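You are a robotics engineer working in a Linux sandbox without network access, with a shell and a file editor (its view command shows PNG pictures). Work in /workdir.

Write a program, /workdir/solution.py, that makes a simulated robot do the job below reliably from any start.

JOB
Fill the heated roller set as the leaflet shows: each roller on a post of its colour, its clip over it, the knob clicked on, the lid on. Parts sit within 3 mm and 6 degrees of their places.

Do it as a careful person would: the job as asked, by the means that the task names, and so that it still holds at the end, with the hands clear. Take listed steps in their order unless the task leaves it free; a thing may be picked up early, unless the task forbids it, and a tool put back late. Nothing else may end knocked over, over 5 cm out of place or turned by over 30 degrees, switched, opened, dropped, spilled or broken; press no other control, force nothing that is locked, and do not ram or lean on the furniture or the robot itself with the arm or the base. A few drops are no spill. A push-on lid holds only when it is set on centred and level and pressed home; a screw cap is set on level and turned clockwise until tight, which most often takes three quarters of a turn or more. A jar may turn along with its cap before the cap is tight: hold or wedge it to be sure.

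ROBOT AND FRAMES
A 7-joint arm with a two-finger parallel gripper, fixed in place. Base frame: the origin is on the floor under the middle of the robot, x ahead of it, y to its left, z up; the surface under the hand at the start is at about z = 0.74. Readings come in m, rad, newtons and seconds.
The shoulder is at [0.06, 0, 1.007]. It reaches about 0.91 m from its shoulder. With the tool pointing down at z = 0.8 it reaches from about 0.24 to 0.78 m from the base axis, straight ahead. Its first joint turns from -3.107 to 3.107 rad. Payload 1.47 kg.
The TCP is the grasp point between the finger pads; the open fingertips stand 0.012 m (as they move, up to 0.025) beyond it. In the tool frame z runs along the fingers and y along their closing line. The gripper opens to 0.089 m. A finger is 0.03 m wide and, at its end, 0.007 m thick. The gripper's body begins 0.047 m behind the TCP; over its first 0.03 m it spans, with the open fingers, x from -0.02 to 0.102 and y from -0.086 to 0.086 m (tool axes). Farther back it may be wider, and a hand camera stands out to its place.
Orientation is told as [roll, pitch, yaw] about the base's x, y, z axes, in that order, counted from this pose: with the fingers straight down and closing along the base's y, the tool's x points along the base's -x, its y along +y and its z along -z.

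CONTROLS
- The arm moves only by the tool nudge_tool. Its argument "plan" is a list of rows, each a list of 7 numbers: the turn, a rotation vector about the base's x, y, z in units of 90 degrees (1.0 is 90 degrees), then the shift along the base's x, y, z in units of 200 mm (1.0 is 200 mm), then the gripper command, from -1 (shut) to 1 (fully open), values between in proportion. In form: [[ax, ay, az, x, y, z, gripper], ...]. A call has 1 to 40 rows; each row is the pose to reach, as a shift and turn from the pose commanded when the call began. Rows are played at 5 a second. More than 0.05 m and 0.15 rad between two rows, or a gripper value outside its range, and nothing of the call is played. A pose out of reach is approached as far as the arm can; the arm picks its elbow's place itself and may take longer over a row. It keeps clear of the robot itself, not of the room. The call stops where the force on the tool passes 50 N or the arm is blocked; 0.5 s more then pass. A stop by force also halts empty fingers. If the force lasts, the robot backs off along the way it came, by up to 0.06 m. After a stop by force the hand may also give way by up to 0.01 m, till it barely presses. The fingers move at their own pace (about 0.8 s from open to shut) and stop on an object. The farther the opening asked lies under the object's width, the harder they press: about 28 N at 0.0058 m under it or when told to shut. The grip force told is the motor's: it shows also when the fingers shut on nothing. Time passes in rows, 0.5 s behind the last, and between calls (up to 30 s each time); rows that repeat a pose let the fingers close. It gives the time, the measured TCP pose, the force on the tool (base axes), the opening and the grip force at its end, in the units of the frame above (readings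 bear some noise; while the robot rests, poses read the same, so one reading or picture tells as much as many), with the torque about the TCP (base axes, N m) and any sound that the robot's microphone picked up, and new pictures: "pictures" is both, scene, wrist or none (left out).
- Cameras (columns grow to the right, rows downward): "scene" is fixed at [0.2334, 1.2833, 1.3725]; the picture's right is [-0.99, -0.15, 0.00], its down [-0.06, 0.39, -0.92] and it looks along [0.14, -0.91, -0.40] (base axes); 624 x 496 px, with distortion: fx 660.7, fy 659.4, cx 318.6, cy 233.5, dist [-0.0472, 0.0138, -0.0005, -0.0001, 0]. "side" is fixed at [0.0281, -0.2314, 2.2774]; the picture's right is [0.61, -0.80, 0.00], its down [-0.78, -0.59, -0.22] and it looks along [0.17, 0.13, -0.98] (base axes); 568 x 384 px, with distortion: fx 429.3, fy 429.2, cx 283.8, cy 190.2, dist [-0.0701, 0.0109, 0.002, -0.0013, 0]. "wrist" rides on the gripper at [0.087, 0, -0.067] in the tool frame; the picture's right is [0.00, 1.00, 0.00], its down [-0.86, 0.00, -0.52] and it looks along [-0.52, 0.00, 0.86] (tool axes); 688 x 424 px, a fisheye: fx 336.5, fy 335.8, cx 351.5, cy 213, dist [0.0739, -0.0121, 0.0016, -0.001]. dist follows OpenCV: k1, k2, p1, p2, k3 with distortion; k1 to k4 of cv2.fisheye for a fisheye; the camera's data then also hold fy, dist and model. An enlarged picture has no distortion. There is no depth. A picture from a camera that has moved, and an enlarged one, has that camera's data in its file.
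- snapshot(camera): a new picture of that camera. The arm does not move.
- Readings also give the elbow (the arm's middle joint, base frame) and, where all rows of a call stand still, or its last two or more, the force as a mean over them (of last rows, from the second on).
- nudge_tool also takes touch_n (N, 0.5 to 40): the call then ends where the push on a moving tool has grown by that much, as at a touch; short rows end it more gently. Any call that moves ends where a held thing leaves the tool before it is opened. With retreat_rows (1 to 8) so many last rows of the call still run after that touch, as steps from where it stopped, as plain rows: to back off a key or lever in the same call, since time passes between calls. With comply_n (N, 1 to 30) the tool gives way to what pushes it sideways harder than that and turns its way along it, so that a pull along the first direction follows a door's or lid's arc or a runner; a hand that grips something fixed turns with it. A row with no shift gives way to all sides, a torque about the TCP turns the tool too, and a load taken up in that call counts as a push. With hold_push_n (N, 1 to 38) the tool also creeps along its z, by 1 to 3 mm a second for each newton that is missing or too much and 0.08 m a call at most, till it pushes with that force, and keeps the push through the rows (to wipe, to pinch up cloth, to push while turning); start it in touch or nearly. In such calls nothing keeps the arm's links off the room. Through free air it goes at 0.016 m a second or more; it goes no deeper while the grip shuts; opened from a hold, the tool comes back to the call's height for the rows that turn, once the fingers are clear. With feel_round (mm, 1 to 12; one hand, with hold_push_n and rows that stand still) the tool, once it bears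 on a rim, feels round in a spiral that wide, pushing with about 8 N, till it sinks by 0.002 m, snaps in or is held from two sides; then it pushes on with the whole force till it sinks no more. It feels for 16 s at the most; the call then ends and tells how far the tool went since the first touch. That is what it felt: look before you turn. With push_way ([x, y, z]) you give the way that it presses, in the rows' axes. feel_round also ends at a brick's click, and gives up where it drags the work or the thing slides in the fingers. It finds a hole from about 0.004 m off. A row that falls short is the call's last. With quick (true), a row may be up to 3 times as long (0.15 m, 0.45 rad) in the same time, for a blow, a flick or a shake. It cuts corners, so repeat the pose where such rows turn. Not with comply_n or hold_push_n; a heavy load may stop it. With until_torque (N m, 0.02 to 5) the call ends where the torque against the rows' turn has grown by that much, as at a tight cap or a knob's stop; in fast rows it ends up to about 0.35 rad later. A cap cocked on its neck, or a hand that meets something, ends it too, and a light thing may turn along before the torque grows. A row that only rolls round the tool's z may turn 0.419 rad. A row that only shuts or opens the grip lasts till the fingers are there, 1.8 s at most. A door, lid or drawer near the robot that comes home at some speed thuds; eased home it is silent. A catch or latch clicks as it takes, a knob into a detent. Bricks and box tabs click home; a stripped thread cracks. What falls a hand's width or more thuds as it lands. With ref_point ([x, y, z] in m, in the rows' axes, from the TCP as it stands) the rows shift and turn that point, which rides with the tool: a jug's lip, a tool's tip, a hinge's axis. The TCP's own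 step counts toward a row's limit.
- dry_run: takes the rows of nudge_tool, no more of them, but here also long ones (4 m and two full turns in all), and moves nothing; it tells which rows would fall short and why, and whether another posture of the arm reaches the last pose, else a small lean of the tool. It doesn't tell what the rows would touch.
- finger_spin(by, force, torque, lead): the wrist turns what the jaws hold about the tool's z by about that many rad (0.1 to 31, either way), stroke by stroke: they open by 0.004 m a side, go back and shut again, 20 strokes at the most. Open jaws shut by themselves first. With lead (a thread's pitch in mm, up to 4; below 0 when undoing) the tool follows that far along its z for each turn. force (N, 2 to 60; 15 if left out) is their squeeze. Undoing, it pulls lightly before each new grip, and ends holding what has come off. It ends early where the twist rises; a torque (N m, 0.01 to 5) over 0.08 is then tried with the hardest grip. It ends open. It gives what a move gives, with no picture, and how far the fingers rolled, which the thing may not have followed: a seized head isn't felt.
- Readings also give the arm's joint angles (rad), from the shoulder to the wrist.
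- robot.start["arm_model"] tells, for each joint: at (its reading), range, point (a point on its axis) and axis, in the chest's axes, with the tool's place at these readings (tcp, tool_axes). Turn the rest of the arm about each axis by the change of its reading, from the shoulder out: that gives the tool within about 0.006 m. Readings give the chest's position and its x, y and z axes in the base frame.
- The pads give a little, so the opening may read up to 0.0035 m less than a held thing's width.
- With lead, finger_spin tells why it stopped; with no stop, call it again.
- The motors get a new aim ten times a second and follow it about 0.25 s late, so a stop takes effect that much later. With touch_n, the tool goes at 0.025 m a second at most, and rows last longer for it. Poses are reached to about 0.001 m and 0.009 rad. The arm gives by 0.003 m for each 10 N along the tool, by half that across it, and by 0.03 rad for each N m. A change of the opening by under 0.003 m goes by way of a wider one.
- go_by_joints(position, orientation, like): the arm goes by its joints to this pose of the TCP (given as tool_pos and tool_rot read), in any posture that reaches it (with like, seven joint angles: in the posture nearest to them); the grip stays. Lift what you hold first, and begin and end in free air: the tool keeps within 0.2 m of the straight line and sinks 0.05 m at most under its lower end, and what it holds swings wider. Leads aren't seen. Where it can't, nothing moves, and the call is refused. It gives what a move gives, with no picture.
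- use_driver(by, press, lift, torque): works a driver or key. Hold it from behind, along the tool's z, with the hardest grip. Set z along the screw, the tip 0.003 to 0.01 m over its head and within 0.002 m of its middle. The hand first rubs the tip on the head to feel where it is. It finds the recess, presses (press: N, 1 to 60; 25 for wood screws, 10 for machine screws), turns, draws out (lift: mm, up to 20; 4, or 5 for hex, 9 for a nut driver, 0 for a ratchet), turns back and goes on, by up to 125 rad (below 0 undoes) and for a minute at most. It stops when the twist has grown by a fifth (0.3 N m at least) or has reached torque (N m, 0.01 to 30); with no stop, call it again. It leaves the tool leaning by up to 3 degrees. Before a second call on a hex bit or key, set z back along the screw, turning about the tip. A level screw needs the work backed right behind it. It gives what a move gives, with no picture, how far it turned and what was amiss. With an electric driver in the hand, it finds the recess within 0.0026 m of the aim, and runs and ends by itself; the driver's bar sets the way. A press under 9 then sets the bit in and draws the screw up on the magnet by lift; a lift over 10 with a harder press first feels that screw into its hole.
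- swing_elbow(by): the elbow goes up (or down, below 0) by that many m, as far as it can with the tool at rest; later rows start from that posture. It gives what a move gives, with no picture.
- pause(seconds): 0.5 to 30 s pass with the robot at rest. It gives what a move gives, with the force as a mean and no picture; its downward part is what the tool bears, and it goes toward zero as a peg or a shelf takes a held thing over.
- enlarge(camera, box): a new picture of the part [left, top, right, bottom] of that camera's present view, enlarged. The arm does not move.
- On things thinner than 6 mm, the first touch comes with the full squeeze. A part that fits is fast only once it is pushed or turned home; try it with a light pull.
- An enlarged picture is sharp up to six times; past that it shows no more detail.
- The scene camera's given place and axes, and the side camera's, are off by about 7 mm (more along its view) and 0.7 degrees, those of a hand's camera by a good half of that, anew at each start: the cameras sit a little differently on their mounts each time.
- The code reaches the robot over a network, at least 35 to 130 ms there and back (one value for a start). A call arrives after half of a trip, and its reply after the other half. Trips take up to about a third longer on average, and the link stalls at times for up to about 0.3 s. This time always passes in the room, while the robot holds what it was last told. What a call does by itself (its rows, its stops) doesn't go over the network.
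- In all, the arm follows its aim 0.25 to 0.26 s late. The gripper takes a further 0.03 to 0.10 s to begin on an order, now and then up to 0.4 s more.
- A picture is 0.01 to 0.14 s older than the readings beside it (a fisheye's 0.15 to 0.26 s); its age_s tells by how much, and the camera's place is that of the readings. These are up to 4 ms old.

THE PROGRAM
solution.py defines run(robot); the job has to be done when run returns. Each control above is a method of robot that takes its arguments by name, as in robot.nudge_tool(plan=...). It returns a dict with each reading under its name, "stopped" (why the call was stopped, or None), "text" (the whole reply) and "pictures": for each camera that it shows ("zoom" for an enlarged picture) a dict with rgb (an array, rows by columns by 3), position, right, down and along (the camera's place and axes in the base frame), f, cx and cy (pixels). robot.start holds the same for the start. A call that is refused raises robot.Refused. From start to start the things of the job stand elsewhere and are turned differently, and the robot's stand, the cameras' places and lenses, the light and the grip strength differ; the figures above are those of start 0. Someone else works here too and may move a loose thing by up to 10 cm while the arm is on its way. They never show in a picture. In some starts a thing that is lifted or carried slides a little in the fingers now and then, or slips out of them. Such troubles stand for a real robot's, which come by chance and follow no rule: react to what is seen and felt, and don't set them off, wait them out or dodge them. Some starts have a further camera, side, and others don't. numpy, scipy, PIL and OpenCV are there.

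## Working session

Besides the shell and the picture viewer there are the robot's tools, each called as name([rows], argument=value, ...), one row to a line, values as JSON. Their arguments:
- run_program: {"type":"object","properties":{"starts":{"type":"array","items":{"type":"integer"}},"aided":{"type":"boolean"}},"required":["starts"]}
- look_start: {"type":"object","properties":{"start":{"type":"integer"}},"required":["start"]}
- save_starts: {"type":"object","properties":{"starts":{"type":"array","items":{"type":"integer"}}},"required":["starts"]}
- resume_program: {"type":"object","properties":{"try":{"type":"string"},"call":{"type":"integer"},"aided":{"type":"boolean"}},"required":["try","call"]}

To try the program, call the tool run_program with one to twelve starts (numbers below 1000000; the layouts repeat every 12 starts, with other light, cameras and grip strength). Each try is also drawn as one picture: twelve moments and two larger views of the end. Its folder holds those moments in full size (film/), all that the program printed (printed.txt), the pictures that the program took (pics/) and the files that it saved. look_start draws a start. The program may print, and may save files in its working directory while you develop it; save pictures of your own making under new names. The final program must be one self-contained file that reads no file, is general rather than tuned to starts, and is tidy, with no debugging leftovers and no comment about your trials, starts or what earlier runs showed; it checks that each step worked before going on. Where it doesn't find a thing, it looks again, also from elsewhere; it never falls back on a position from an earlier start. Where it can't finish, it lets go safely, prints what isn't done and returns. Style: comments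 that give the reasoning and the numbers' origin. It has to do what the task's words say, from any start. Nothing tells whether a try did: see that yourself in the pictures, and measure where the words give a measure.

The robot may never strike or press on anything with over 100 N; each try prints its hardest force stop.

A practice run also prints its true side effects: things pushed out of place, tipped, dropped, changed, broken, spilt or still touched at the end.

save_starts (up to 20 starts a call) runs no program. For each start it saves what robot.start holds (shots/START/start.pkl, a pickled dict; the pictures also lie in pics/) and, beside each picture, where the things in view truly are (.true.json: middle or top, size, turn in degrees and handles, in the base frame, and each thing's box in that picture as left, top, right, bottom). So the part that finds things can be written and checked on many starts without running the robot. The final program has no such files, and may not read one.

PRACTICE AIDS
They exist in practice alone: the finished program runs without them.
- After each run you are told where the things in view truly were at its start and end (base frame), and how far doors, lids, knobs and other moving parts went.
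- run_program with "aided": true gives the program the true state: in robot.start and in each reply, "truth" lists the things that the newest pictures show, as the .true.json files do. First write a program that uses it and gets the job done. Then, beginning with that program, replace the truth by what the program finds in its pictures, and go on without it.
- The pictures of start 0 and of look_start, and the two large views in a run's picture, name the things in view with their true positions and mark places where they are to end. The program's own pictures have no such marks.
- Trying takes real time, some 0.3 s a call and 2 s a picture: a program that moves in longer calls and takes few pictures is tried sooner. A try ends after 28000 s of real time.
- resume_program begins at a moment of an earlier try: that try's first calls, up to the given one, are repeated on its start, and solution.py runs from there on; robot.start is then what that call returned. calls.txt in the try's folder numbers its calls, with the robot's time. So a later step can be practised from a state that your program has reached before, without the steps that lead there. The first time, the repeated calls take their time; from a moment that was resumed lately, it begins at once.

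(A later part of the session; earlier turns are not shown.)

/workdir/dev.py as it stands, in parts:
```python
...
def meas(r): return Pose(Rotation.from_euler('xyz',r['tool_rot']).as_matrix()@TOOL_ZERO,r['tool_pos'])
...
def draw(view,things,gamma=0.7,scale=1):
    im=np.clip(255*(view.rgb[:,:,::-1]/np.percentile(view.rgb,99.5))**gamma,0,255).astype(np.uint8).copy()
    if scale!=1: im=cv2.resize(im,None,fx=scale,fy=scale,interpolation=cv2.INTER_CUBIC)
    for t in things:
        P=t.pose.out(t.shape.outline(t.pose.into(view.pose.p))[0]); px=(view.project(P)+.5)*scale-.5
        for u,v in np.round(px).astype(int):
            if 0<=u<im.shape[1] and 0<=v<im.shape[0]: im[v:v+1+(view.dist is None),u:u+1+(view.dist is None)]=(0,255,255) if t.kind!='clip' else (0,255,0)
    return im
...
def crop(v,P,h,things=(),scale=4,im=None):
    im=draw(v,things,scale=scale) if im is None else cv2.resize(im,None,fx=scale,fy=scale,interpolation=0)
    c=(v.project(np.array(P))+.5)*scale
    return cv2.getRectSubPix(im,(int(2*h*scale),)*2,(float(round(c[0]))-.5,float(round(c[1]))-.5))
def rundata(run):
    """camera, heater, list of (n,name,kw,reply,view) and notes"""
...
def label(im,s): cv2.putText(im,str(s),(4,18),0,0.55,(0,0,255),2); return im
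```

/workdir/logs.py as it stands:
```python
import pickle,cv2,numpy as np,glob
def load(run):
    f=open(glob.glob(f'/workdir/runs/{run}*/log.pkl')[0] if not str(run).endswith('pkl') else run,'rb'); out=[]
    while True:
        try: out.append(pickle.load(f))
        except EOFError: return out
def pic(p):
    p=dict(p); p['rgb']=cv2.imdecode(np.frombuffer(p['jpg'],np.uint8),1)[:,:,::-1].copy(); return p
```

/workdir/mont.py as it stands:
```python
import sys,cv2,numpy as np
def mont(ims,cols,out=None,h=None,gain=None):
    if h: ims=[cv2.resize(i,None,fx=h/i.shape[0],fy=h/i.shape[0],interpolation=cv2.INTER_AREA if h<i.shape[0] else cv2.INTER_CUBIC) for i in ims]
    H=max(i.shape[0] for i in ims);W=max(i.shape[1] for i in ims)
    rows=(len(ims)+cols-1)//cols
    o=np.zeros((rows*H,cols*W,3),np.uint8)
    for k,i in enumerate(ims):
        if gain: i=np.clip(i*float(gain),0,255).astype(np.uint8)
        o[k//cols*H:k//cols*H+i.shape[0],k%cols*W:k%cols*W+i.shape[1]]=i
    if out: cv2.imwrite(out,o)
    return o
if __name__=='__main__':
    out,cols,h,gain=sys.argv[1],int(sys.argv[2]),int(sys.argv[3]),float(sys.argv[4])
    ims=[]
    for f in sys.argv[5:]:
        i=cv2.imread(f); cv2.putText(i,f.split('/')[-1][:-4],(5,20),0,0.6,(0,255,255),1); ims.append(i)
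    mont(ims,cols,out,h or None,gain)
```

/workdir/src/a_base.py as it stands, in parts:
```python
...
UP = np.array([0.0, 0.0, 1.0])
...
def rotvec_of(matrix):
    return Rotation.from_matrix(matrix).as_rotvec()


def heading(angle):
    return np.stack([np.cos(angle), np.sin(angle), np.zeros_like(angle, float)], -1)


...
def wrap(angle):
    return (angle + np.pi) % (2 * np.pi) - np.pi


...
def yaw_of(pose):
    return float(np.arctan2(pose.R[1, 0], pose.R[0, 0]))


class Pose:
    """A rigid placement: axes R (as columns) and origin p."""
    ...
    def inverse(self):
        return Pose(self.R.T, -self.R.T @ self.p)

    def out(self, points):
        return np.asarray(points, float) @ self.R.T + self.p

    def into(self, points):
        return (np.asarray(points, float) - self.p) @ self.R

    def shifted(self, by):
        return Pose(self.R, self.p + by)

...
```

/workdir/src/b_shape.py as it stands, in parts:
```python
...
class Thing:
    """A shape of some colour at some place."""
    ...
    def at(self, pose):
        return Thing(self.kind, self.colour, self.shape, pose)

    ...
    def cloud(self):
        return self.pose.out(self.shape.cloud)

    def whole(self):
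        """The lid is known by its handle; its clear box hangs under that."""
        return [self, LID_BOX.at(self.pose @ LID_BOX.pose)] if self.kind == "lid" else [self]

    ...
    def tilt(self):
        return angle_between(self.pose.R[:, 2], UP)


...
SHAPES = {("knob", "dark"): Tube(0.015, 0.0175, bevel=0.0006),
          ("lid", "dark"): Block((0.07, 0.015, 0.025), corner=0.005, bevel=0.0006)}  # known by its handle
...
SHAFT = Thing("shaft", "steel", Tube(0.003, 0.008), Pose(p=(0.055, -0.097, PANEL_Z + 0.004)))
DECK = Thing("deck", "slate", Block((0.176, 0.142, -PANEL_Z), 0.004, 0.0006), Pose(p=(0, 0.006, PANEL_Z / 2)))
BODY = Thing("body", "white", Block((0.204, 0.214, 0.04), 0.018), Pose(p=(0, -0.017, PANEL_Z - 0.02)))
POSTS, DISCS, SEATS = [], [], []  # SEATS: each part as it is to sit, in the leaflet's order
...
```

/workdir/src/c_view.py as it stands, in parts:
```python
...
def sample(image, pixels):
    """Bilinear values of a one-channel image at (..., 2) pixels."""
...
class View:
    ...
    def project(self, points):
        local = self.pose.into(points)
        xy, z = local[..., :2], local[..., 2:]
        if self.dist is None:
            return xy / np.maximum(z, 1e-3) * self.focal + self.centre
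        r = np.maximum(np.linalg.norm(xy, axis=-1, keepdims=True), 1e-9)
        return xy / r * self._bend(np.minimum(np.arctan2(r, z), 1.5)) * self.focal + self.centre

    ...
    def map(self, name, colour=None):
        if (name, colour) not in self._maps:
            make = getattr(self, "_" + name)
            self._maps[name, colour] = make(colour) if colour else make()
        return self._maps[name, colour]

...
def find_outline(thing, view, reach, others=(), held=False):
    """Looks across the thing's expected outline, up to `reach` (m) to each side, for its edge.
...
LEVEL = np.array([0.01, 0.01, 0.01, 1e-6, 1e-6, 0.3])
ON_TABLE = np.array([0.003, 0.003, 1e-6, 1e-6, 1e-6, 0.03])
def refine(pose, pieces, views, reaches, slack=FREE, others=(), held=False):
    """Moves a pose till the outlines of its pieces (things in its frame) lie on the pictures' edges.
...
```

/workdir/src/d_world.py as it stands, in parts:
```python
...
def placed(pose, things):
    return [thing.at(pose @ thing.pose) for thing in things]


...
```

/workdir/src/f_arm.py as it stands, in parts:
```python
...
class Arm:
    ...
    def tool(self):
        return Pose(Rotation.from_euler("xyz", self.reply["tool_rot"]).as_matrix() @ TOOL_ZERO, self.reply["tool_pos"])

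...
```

View /workdir/v/a.png

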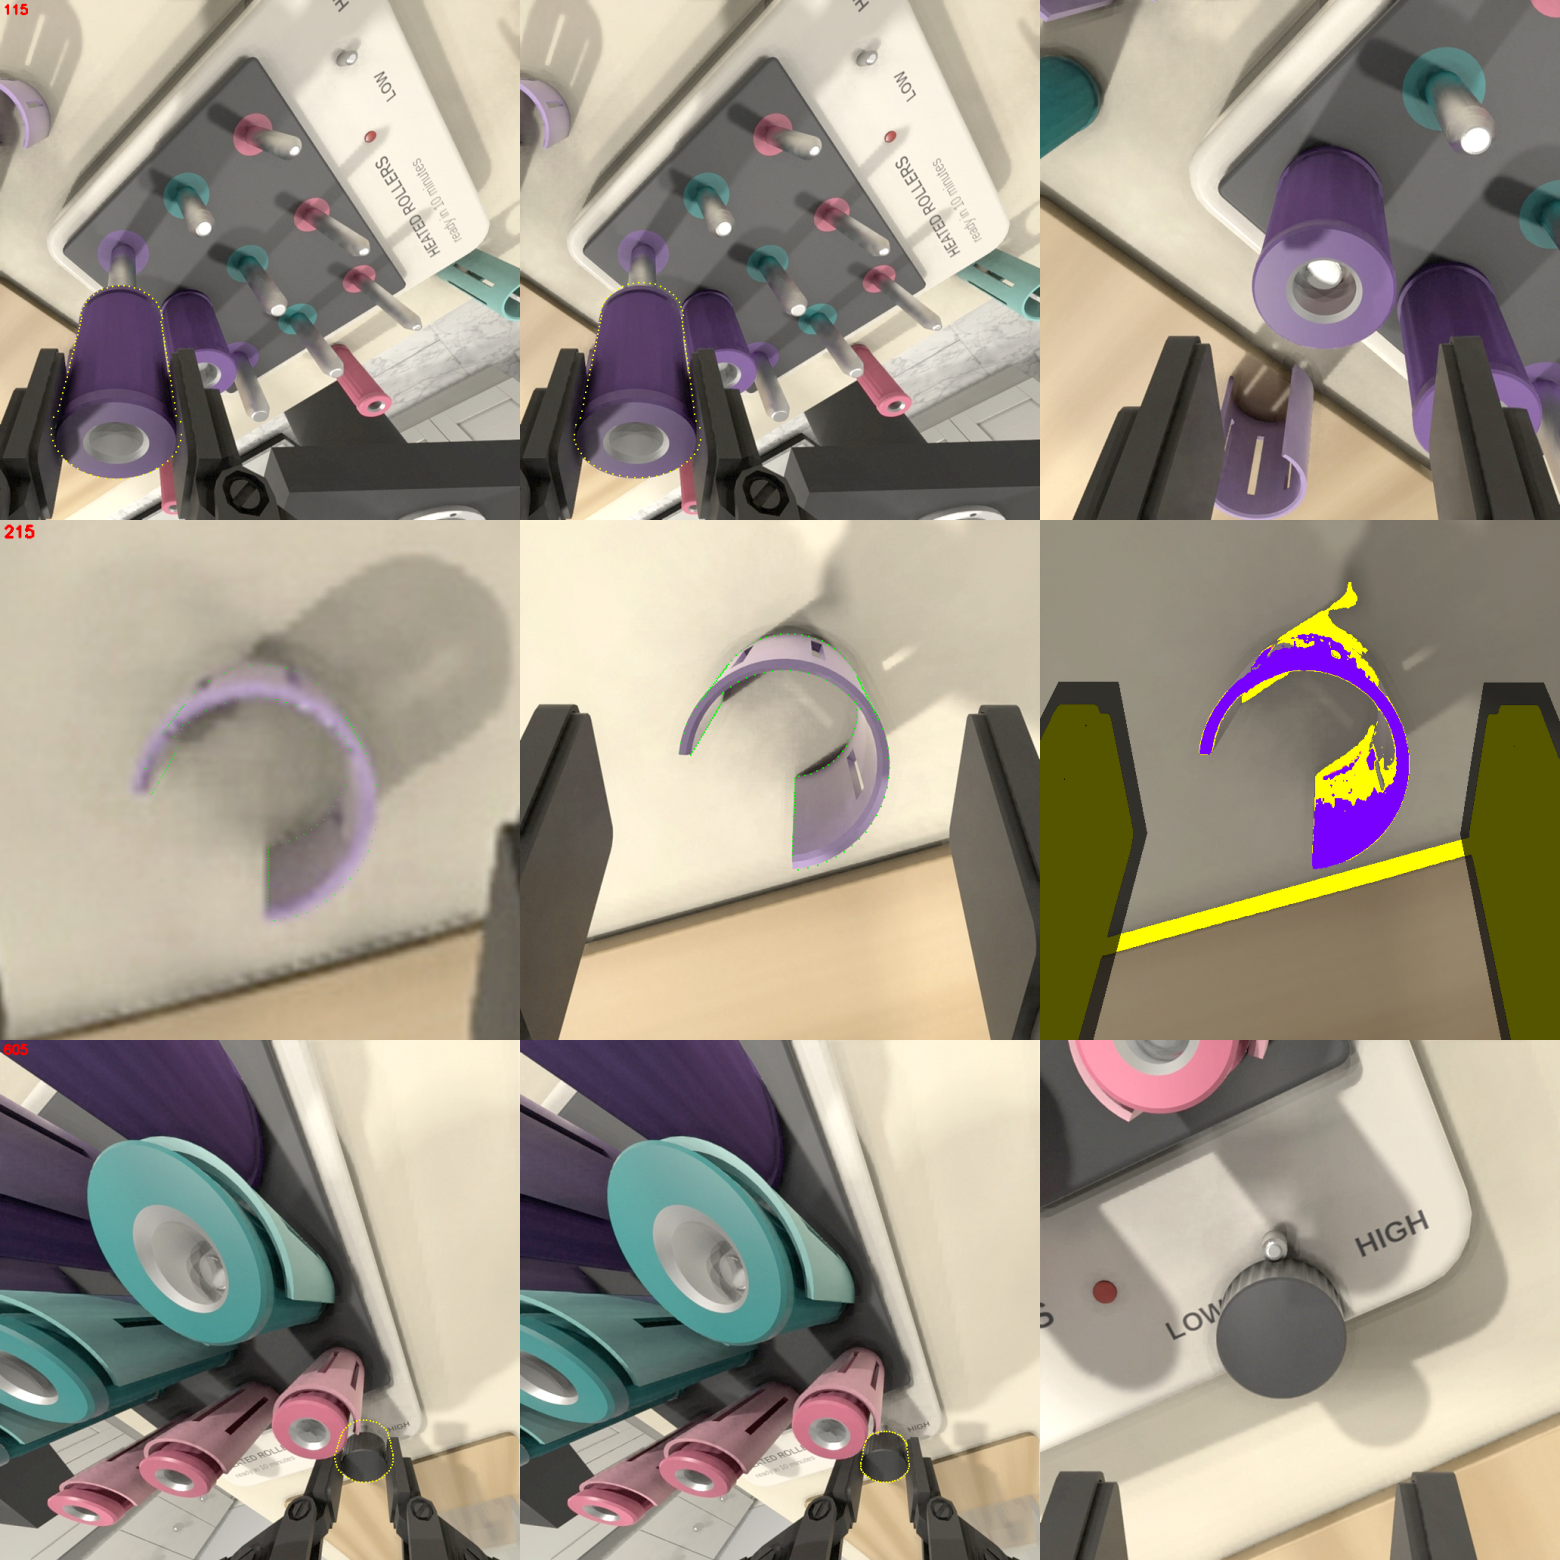

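```bash
cd /workdir && cat > u3.py <<'E'
from dev import *
import matplotlib; matplotlib.use('Agg')
E
python u3.py 2>&1 | tail -1
cat > u3.py <<'E'
from dev import *
def helds(run):
    L,cam,H,V,N=rundata(run); out=[]
    calls={n:r for n,name,kw,r,dt in L if name!='note'}
    for n,k,r,i in N:
        if k=='look':
            kind,col,R,p,R0,p0=r; t=Thing(kind,col,SHAPES[kind,col],Pose(R,p)); ln=n; lv=V[i-2:i]
        if k=='held':
            kind,col,R,p,R0,p0,HR,Hp,filled=r; v=V[i-1]
            if t.tilt()<0.01:
                z=t.pose.p[2]-t.shape.half[2]; g=0.74 if z<0.744 else 0.748
                pose=refine(t.pose.shifted((g-z)*UP),[t.at(Pose())],lv[1:],(0.003,0.0015,0.001),LEVEL*[1,1,1e-4,1,1,1])[0]
            else: pose=t.pose
            h=t.at(meas(calls[ln+3]).inverse()@pose); h.pose.p[1]=0
            out.append((n,h,v,placed(H,[BODY,SHAFT]+POSTS+DISCS+[SEATS[j] for j in filled])))
    return out
if __name__=='__main__':
  ims=[]
  for run in sys.argv[1:]:
    for n,h,v,oth in helds(run):
        if h.colour=='dark': continue
        t=h.at(v.tool@h.pose)
        pose,s=refine(v.tool,[h],[v],(0.004,0.002,0.001,0.001),np.array([0.02,0.002,0.02,0.01,0.3,0.3]),oth,held=True)
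        f=v.tool.inverse()@pose@h.pose
        print(n,h,(f.p-h.pose.p)*1e3,np.degrees(rotvec_of(f.R@h.pose.R.T)),round(s,2))
        P,N_,c=find_outline(t,v,0.0015,oth,True); e=((P-v.pose.p)*N_).sum(1)
        px=v.project(t.cloud()); lo,hi=px.min(0)-15,px.max(0)+15; sc=600/(hi-lo).max()
        im=draw(v,[],scale=sc)
        for p,nn,ee in zip(P,N_,e):
            a=(v.project(p)+.5)*sc-.5; b=(v.project(p-5*ee*nn)+.5)*sc-.5
            cv2.line(im,tuple(np.round(a).astype(int)),tuple(np.round(b).astype(int)),(0,255,255) if ee<0 else (0,0,255),1)
        c=(lo+hi)/2*sc
        ims.append(label(cv2.getRectSubPix(im,(380,600),(float(c[0]),float(c[1]))),n))
  mont(ims[0:18:2][:10],5,'v/a.png')
E
export OMP_NUM_THREADS=1 OPENBLAS_NUM_THREADS=1; python u3.py 010_start7 010_start9
```

```text
ModuleNotFoundError: No module named 'matplotlib'
72 purple roller [-2.25 -0.5   1.55] [-0.15  3.3   0.04] 0.8
94 purple roller [-2.37 -0.41  1.05] [-0.04  1.97 -0.59] 0.86
116 purple roller [-2.23 -0.32  0.8 ] [-0.13  1.15 -0.12] 0.81
138 purple clip [ 1.29 -0.57 -1.14] [ 0.01 -0.49  0.14] 0.81
162 purple clip [ 0.48 -0.56 -1.62] [ 0.14 -0.2  -1.27] 0.74
188 purple clip [ 1.67 -0.5  -0.84] [-0.07 -0.06 -0.36] 0.81
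212 teal roller [ 2.02 -0.45 -1.65] [-0.03 -3.65 -0.64] 0.79
238 teal roller [ 0.86 -0.59 -0.22] [-0.06 -1.25 -0.52] 0.8
262 teal roller [-0.   -0.38  1.12] [ 0.02  2.11 -1.31] 0.79
286 teal clip [ 1.09 -0.44 -0.49] [ 0.08  0.24 -0.67] 0.66
308 teal clip [ 0.72 -0.54 -0.93] [ 0.09  0.36 -1.89] 0.72
332 teal clip [ 0.68 -0.57  0.19] [ 0.01 -0.11 -0.47] 0.82
356 pink roller [ 4.18 -0.34 -3.08] [-0.02 -4.4   0.77] 0.74
378 pink roller [ 5.23  0.09 -4.59] [ 0.37 -6.07 -0.38] 0.79
399 pink roller [ 3.45 -0.38 -3.16] [ 0.05 -4.27 -0.18] 0.73
420 pink clip [ 3.04 -0.44 -1.6 ] [-0.04 -1.42  5.48] 0.67
442 pink clip [ 0.97 -0.53 -0.78] [ 0.01 -0.11  0.27] 0.76
468 pink clip [ 0.71 -0.47 -1.9 ] [ 0.02 -1.12  4.65] 0.69
95 purple roller [-2.64 -0.63  2.35] [-0.11  3.46  0.08] 0.75
117 purple roller [-2.07 -0.53  1.83] [-0.12  2.65 -0.93] 0.91
141 purple roller [ 0.46 -0.45 -0.02] [-0.06 -1.51 -0.37] 0.76
165 purple clip [ 0.97 -0.46 -0.69] [-0.47  0.43  1.75] 0.82
187 purple clip [ 1.35 -0.75 -0.24] [-0.13  0.03  0.23] 0.77
215 purple clip [-0.22 -0.68  0.96] [-0.01 -0.56 -0.04] 0.83
527 teal clip [ 0.33 -0.29 -0.64] [-0.01 -0.73  3.39] 0.74
547 teal clip [ 0.43 -0.39 -0.74] [ 0.01 -0.62  4.48] 0.81
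567 teal clip [ 0.03 -0.62 -0.43] [-0.17 -0.45 -0.02] 0.83
587 teal clip [-0.49 -0.64 -0.14] [ 0.04 -0.34  0.52] 0.8
607 teal clip [ 1.1  -0.49 -0.58] [ 0.   -0.75  2.26] 0.78
627 teal clip [-0.41 -0.64 -0.58] [-0.06 -0.55  0.34] 0.8
647 teal clip [ 0.38 -0.49 -0.72] [ 0.04 -0.65  1.65] 0.74
667 teal clip [-0.18 -0.41 -0.31] [-0.02 -0.28  1.48] 0.81
687 teal clip [ 0.14 -0.6  -0.61] [ 0.05 -0.58  0.55] 0.84
707 teal clip [ 0.61 -0.62 -0.2 ] [-0.09 -0.31 -0.56] 0.78
727 teal clip [-0.58 -0.45 -0.21] [-0.01 -0.2   1.44] 0.81
747 teal clip [ 0.53 -0.38 -0.18] [ 0.14 -0.5   3.33] 0.79
767 teal clip [-0.08 -0.53 -0.59] [ 0.02 -0.65  2.  ] 0.78
787 teal clip [-0.22 -0.47 -0.31] [ 0.03 -0.46  1.81] 0.78
807 teal clip [ 0.04 -0.51 -0.66] [-0.06 -0.38  1.3 ] 0.81
827 teal clip [ 0.36 -0.55 -0.35] [-0.01 -0.41  1.62] 0.77
847 teal clip [-0.04 -0.46 -0.24] [ 0.13 -0.64  1.22] 0.81
867 teal clip [ 0.82 -0.49 -0.75] [-0.06 -0.51  1.83] 0.8
887 pink roller [ 2.33 -0.6  -2.56] [ 0.06 -3.21 -0.92] 0.67
910 pink roller [ 2.31 -0.32 -3.72] [ 0.21 -4.59  0.5 ] 0.7
931 pink roller [ 3.13 -0.38 -3.77] [ 0.01 -2.51  0.67] 0.81
953 pink clip [ 0.11 -0.44 -0.34] [ 0.06  0.29 -1.66] 0.69
975 pink clip [ 0.97 -0.21 -2.08] [-0.2  -0.49  0.72] 0.63
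995 pink clip [ 1.36 -0.53 -1.86] [-0.01 -0.02 -0.28] 0.79
```

View /workdir/v/a.png

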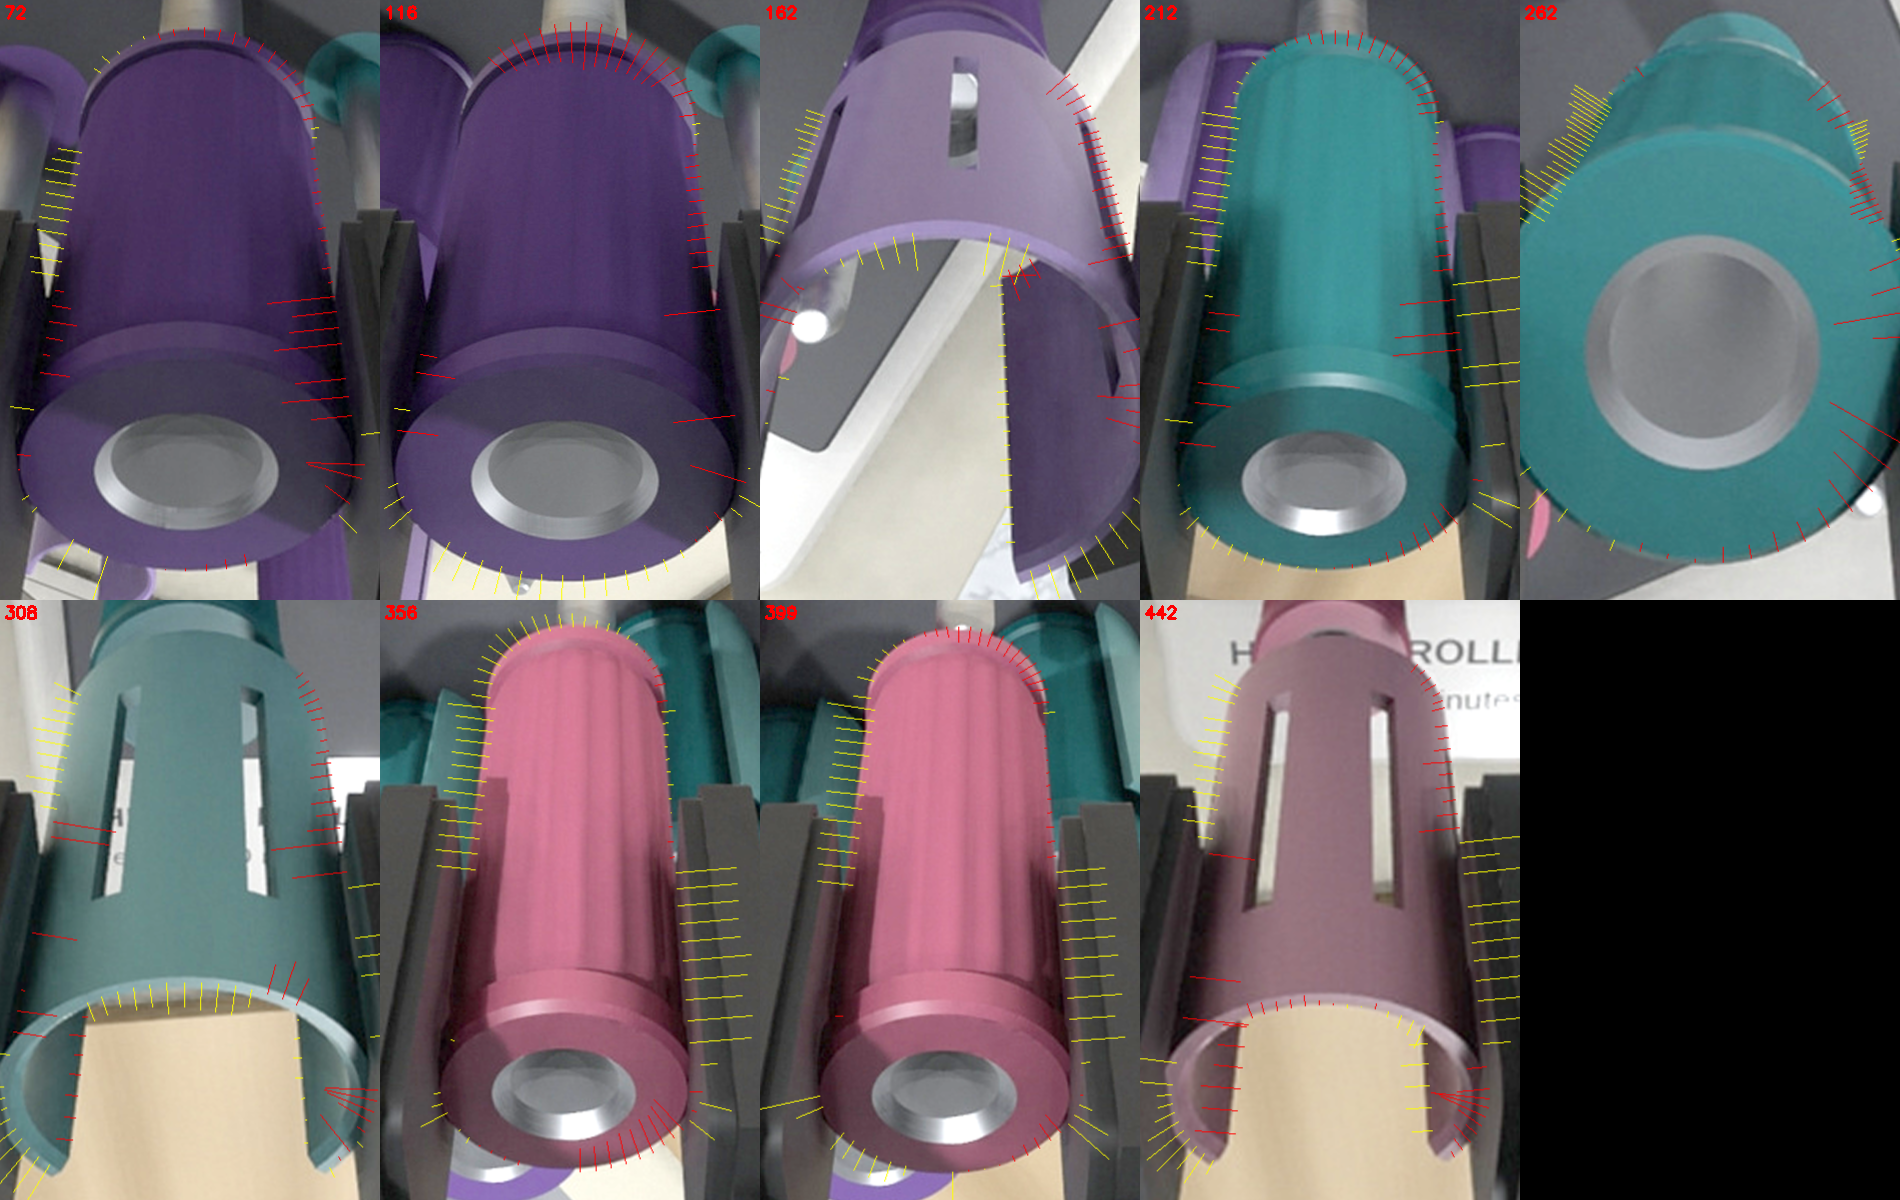

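```bash
cd /workdir && cat > u4.py <<'E'
from dev import *
for run in sys.argv[1:]:
    L,cam,H,V,N=rundata(run)
    ical=[i for n,k,r,i in N if k=='cal'][0]
    todo=[(V[i],[],None,'cal') for i in range(ical-5,ical)]
    for n,k,r,i in N:
        if k=='held':
            kind,col,R,p,R0,p0,HR,Hp,filled=r; v=V[i-1]
            if len(filled)<7: todo+=[(v,filled,Thing(kind,col,SHAPES[kind,col],v.tool@Pose(R,p)),'held'),(V[i],filled,None,'after')]
    for v,filled,held,w in todo[:19]:
        cov={tuple(SEATS[j].pose.p[:2]) for j in filled}
        oth=placed(H,POSTS+[SEATS[j] for j in filled])+([held] if held else [])
        o=[]
        for pieces in ([d for d in DISCS if d.colour!='purple' or w=='cal'],[DECK]):
            P,s=refine(H,pieces,[v],(0.003,0.002,0.001),ON_TABLE,oth)
            y=v.tool.R[:,1]; x=np.cross(y,-UP)
            o+=[np.array([(P.p-H.p)@x,(P.p-H.p)@y,wrap(yaw_of(P)-yaw_of(H))])*1e3,round(s,2)]
        print(v.n,w,*o,round(np.degrees(yaw_of(v.tool))),round(v.focal[0]),v.centre,v.rgb.shape[:2])
E
export OMP_NUM_THREADS=1 OPENBLAS_NUM_THREADS=1; python u4.py 010_start7 010_start4
```

```text
47 cal [ 0.07 -0.14  0.06] 1.0 [-0.51 -0.29 -0.26] 0.4 -171 729 [347.4 502.7] (688, 688)
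50 cal [-0.03  0.07 -0.25] 1.0 [ 0.34 -0.62 -0.69] 0.47 114 700 [347.3 421.1] (688, 688)
53 cal [ 0.02 -0.02 -0.05] 1.0 [-0.52  0.51  0.77] 0.44 40 755 [353.3 509.6] (688, 688)
56 cal [ 0.02  0.04 -0.02] 1.0 [ 0.69 -0.33  0.1 ] 0.5 -35 948 [344.9 468.3] (688, 688)
59 cal [-0.1   0.06  0.69] 1.0 [ 1.05 -0.21  0.5 ] 0.59 -109 863 [351.2 504.8] (688, 688)
72 held [-0.36 -0.69  1.15] 0.99 [-0.09  0.18  0.19] 0.52 -96 580 [254.3 345.8] (688, 688)
81 after [-0.16 -0.63  0.09] 0.95 [-0.73 -0.51 -1.33] 0.43 -96 820 [370.7 328.7] (688, 688)
94 held [-1.03 -0.53  2.1 ] 0.95 [ 0.57 -0.97  1.14] 0.59 -96 440 [154.7 400.7] (688, 688)
103 after [ 0.69 -0.39  1.05] 0.93 [ 0.96 -1.17 -0.74] 0.68 -96 894 [406.3 321.6] (688, 688)
116 held [-0.38 -0.95  0.75] 1.0 [ 0.59 -0.8  -0.24] 0.66 -96 741 [383.3 253.8] (688, 688)
125 after [ 0.33  0.33 -1.63] 0.92 [ 0.57  1.29 -1.38] 0.56 -96 824 [388.1 328.8] (688, 688)
138 held [ 0.17 -0.71  0.49] 1.0 [ 0.63 -0.72  0.1 ] 0.95 129 568 [360.8 340.9] (688, 688)
147 after [ 0.16 -1.17  0.63] 1.0 [-0.49 -0.    2.15] 0.3 130 1091 [378.  206.7] (688, 688)
162 held [ 0.2   0.49 -0.12] 1.0 [0.26 0.78 5.94] 0.84 -21 630 [566.1 293.1] (688, 688)
171 after [-0.9   0.39 -0.83] 1.0 [-0.35  1.62  0.11] 0.88 -21 867 [366.4 229. ] (688, 688)
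188 held [ 0.5  -0.21 -0.7 ] 1.0 [ 0.66  0.13 -0.75] 0.9 159 526 [439.5 352.7] (688, 688)
197 after [ 0.37 -0.48 -0.44] 1.0 [ 0.02 -0.03 -0.1 ] 0.78 159 864 [363.9 126.6] (688, 688)
212 held [-0.03 -0.21 -0.39] 1.0 [ 0.9  -0.33 -0.43] 0.97 152 566 [351.5 373.5] (688, 688)
221 after [ 0.52 -0.3   1.2 ] 0.79 [ 0.81 -0.14 10.13] 0.95 152 858 [374.6 334.5] (688, 688)
49 cal [-0.03  0.07 -0.27] 1.0 [-0.82 -0.09 -0.63] 0.42 -175 742 [347.7 504.8] (688, 688)
52 cal [ 0.01 -0.11  0.12] 1.0 [ 0.14 -0.67 -0.51] 0.58 111 701 [347.3 418.5] (688, 688)
55 cal [-0.08  0.13 -0.05] 1.0 [-0.43 -0.25 -0.45] 0.41 36 755 [350.5 512.1] (688, 688)
58 cal [-0.06 -0.07  0.11] 1.0 [-0.7   0.32  0.46] 0.5 -39 956 [345.1 472.4] (688, 688)
61 cal [ 0.1  -0.03 -0.19] 1.0 [-0.49  0.14  0.8 ] 0.41 -113 870 [351.1 512.1] (688, 688)
74 held [ 0.42  1.05 -0.68] 1.0 [ 0.92  0.83 -0.47] 1.0 -48 498 [355.7 400.3] (688, 688)
83 after [ 0.16  0.62 -0.29] 1.0 [0.06 0.65 0.02] 0.81 -48 790 [375.8 326.4] (688, 688)
115 held [-0.1  -0.25  1.44] 1.0 [ 0.42 -0.61  1.03] 0.85 -3 452 [170.6 389.3] (688, 688)
124 after [-0.02  0.48  2.14] 1.0 [ 1.17 -1.16  0.11] 0.7 -3 804 [404.6 314.6] (688, 688)
157 held [-0.31  0.02  0.24] 1.0 [-0.27  0.67  0.64] 0.89 -3 484 [386.5 392. ] (688, 688)
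166 after [0.43 0.16 0.54] 1.0 [-0.23  0.16  0.37] 0.79 -2 854 [360.1 212.6] (688, 688)
179 held [-0.21  0.47  0.23] 1.0 [0.3  0.68 0.2 ] 0.97 -48 548 [353.6 341.1] (688, 688)
188 after [ 0.16  0.79 -0.4 ] 1.0 [-0.03  0.   -0.66] 0.37 -50 1063 [405.8 201.6] (688, 688)
201 held [-0.35  0.25 -0.2 ] 1.0 [ 0.14 -0.78 -0.81] 0.67 102 601 [167.3 292.6] (688, 688)
210 after [0.06 0.01 1.02] 1.0 [ 0.56 -0.93  0.5 ] 0.93 104 848 [381.3 227.4] (688, 688)
337 held [ 0.26 -0.39 -0.22] 1.0 [-0.02  0.21  0.28] 0.57 110 493 [386.9 398.9] (688, 688)
346 after [ 0.19 -0.62  1.77] 0.74 [-0.27 -0.7   2.24] 1.0 110 871 [351.  331.3] (688, 688)
359 held [ 0.41  0.18 -0.42] 1.0 [ 0.11  0.07 -1.62] 0.63 155 454 [492.5 397.8] (688, 688)
368 after [ 0.83 -0.02  1.54] 0.35 [0.32 0.26 1.25] 0.77 155 872 [347.8 328.4] (688, 688)
```

```bash
cd /workdir && cat > u5.py <<'E'
from dev import *
for run,ns in (('010_start7',(72,81,94,116,138,147,162)),('010_start4',(74,83,115))):
    L,cam,H,V,N=rundata(run)
    calls={n:(name,kw,r) for n,name,kw,r,dt in L if name!='note'}
    for n in ns:
        a,b=meas(calls[n-1][2]),meas(calls[n][2])
        print(n,calls[n-1][0],calls[n-1][2]['time'],calls[n][2]['time'],calls[n][2]['pictures']['zoom'].get('age_s'),b.into(a.p)*1e3,rotvec_of(b.R.T@a.R)*1e3, np.array(calls[n][2]['joint angles'])-calls[n-2][2]['joint angles'])
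print(calls[74][2]['text'])
E
export OMP_NUM_THREADS=1 OPENBLAS_NUM_THREADS=1; python u5.py
```

```text
Traceback (most recent call last):
  File "/workdir/u5.py", line 6, in <module>
    a,b=meas(calls[n-1][2]),meas(calls[n][2])
                            ~~~~^^^^^^^^^^^^^
  File "/workdir/dev.py", line 7, in meas
    def meas(r): return Pose(Rotation.from_euler('xyz',r['tool_rot']).as_matrix()@TOOL_ZERO,r['tool_pos'])
                                                       ~^^^^^^^^^^^^
KeyError: 'tool_rot'
```

```bash
cd /workdir && sed -i 's/meas(calls\[n\]\[2\])$/[v for v in V if v.n==n][0].tool/; s/calls\[n\]\[2\]\[.time.\],//' u5.py && export OMP_NUM_THREADS=1 OPENBLAS_NUM_THREADS=1; python u5.py
```

```text
Traceback (most recent call last):
  File "/workdir/u5.py", line 7, in <module>
    print(n,calls[n-1][0],calls[n-1][2]['time'],calls[n][2]['pictures']['zoom'].get('age_s'),b.into(a.p)*1e3,rotvec_of(b.R.T@a.R)*1e3, np.array(calls[n][2]['joint angles'])-calls[n-2][2]['joint angles'])
                                                                                                                                                ~~~~~~~~~~~^^^^^^^^^^^^^^^^
KeyError: 'joint angles'
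```

```bash
cd /workdir && sed -i "s/np.array(calls\[n\]\[2\]/np.array(calls[n-1][2]/" u5.py && export OMP_NUM_THREADS=1 OPENBLAS_NUM_THREADS=1; python u5.py
```

```text
72 nudge_tool 100.3 0.201 [-1.02 -0.57 -0.54] [ 1.47  0.29 -0.7 ] [-0.    0.04  0.01  0.05  0.   -0.09 -0.  ]
81 nudge_tool 109.3 0.222 [-0.6  -0.12 -0.38] [ 0.76 -0.13 -0.51] [-0.01 -0.11  0.01 -0.07  0.01  0.18 -0.  ]
94 nudge_tool 125.0 0.217 [-1.03 -0.46 -1.08] [ 1.39 -0.62  1.5 ] [-0.    0.03  0.    0.05  0.   -0.08  0.  ]
116 nudge_tool 148.7 0.215 [-0.38 -0.34 -0.21] [-0.67  1.02 -0.42] [-0.    0.04  0.    0.05  0.   -0.09 -0.  ]
138 nudge_tool 175.4 0.207 [ 0.15 -0.18 -0.01] [-1.64  0.31 -0.13] [ 0.    0.02  0.01  0.04  0.01 -0.06 -0.01]
147 nudge_tool 184.7 0.223 [0.17 0.08 0.16] [0.34 0.56 0.03] [-0.01 -0.12 -0.   -0.07 -0.06  0.19  0.07]
162 nudge_tool 205.1 0.216 [-0.13 -0.96 -0.19] [-1.22 -0.27  0.44] [-0.01  0.03  0.    0.04 -0.01 -0.06  0.01]
74 nudge_tool 102.3 0.168 [-1.48 -0.3  -0.17] [-1.07 -2.27 -1.26] [-0.    0.02  0.    0.05  0.   -0.07 -0.  ]
83 nudge_tool 111.5 0.166 [-1.26 -0.45 -0.29] [-0.66 -1.71 -1.  ] [ 0.01 -0.08 -0.   -0.07 -0.01  0.15  0.01]
115 nudge_tool 145.8 0.186 [-1.38 -0.6  -0.49] [-1.18 -3.    1.09] [ 0.    0.02  0.    0.05 -0.   -0.07  0.  ]
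1.48 times; it has an f, cx and cy of its own
```

```bash
cd /workdir && cat > u6.py <<'E'
from u3 import *
ims=[]
for run in ('010_start7','010_start4'):
    for n,h,v,oth in helds(run):
        if h.kind=='roller' and run=='010_start7':
            h.pose.p[1]=-0.0005; t=h.at(v.tool@h.pose)
            rr=np.arange(0.003,0.012,0.00005); A=np.arange(48)*np.pi/24
            P=t.pose.out(heading(A)[:,None]*rr[:,None]+0.031*UP); g=ndimage.gaussian_filter1d(sample(v.map('tint',t.colour),v.project(P)),2,axis=1,order=1)
            r=rr[g.argmax(1)]; c=np.linalg.lstsq(np.c_[np.ones(48),np.cos(A),np.sin(A),np.cos(2*A),np.sin(2*A)],r,rcond=None)[0]
            print(n,t,c*1e3)
        if h.kind!='clip': continue
        pose,s=refine(v.tool,[h],[v],(0.004,0.002,0.001,0.001),np.array([0.002,0.002,0.002,0.01,0.05,0.3]),oth,held=True)
        t=h.at(pose@h.pose); eye=t.pose.into(v.pose.p)
        r=t.shape.radius if eye[1]>0 else t.shape.inner
        A=np.radians(np.arange(-130,130.1,0.5))+np.pi/2; Z=np.arange(0.03,-0.03,-0.0002)
        px=v.project(t.pose.out(heading(A)[None]*r+Z[:,None,None]*UP)).astype(np.float32)
        im=cv2.remap(draw(v,[]),px[...,0],px[...,1],cv2.INTER_LINEAR)
        im[::25,::20]=(0,255,255); im[150,::4]=(0,255,255); im[::4,260]=(0,255,255)
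        ims.append(label(im,f"{n} {'out' if eye[1]>0 else 'in'}"))
mont(ims,3,'v/a.png')
E
export OMP_NUM_THREADS=1 OPENBLAS_NUM_THREADS=1; python u6.py
```

```text
72 purple roller [ 9.58  0.03 -0.07  0.05  0.02]
94 purple roller [ 9.57 -0.46 -0.95  0.03  0.09]
116 purple roller [ 9.6   0.66  0.78 -0.06  0.06]
212 teal roller [ 8.06 -0.11  0.27  0.04  0.02]
238 teal roller [ 8.03 -0.04  0.27 -0.   -0.03]
262 teal roller [ 8.03 -0.23 -0.01  0.02  0.01]
356 pink roller [ 6.62 -0.08  0.23 -0.04  0.2 ]
378 pink roller [ 6.51 -0.18 -0.15 -0.03 -0.02]
399 pink roller [ 6.64  0.58 -0.08  0.2  -0.04]
```

View /workdir/v/a.png

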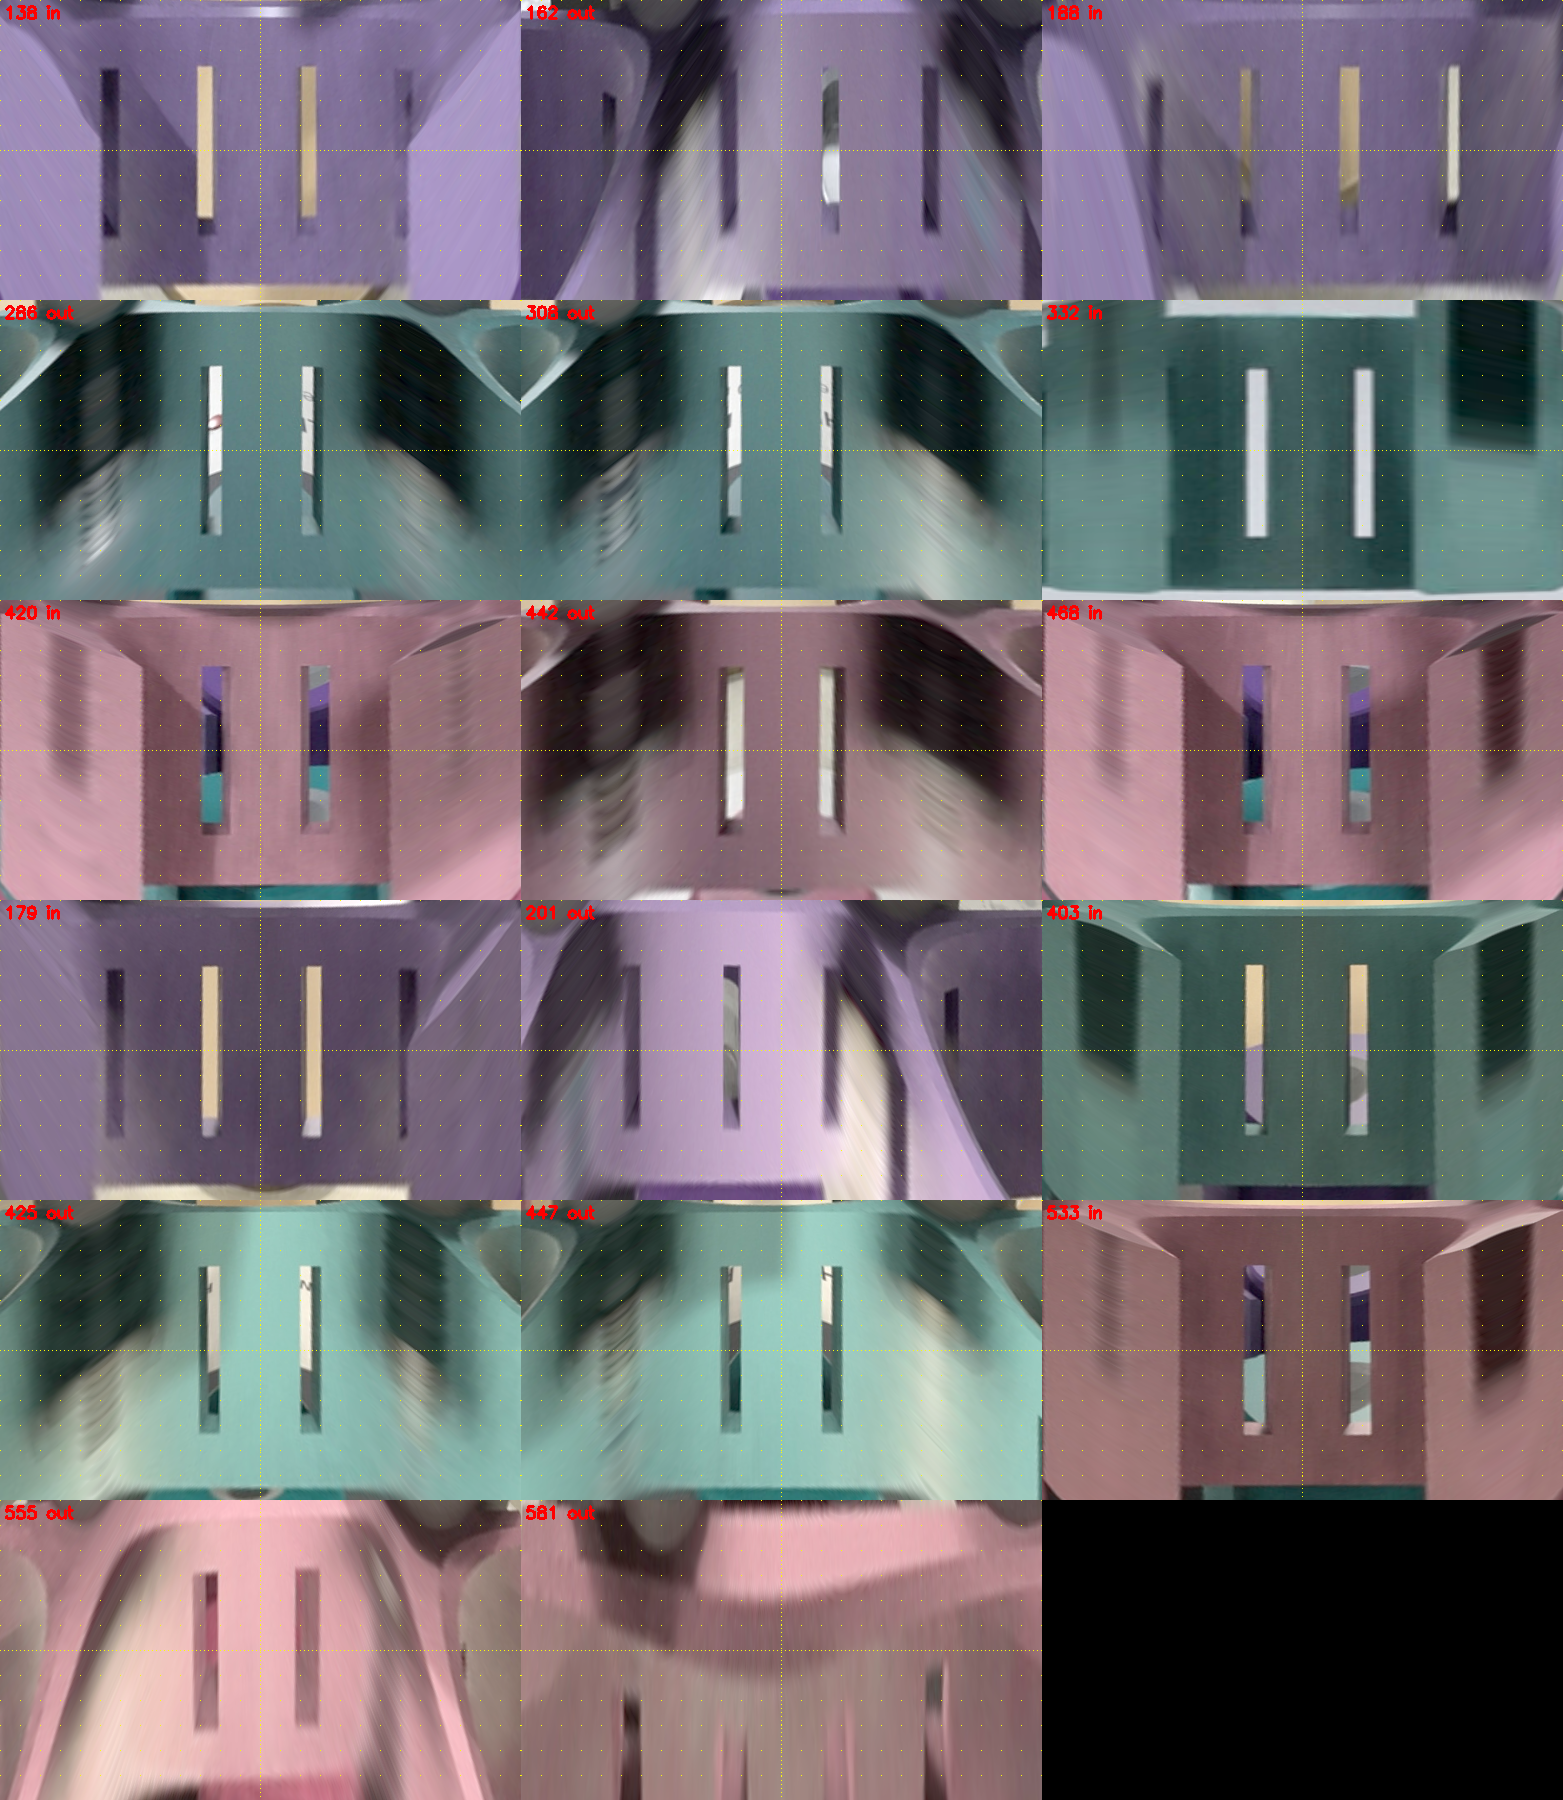

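```bash
cd /workdir && cat > u7.py <<'E'
from dev import *
ims=[]
for run in sys.argv[1:]:
  L,cam,H,V,N=rundata(run)
  n,k,r,i=[x for x in N if x[1]=='look'][-1]
  kind,col,R,p,R0,p0=r; t=Thing(kind,col,SHAPES[kind,col],Pose(R,p)); ims.append(draw(V[i-2],t.whole())[:,132:556])
  n,k,r,i=[x for x in N if x[1]=='held'][-1]
  kind,col,R,p,R0,p0,HR,Hp,filled=r; v=V[i-1]
  t=Thing(kind,col,SHAPES[kind,col],v.tool@Pose(R,p))
  ims+=[label(draw(v,t.whole()),n), crop(V[-3],H.p+0.03*UP,125,placed(Pose(HR,Hp),SEATS[-1:])[0].whole(),scale=2)]
mont(ims,3,'v/a.png',h=560)
E
export OMP_NUM_THREADS=1 OPENBLAS_NUM_THREADS=1; python u7.py 010_start7 010_start4 010_start9
```

```text
(no output)
```

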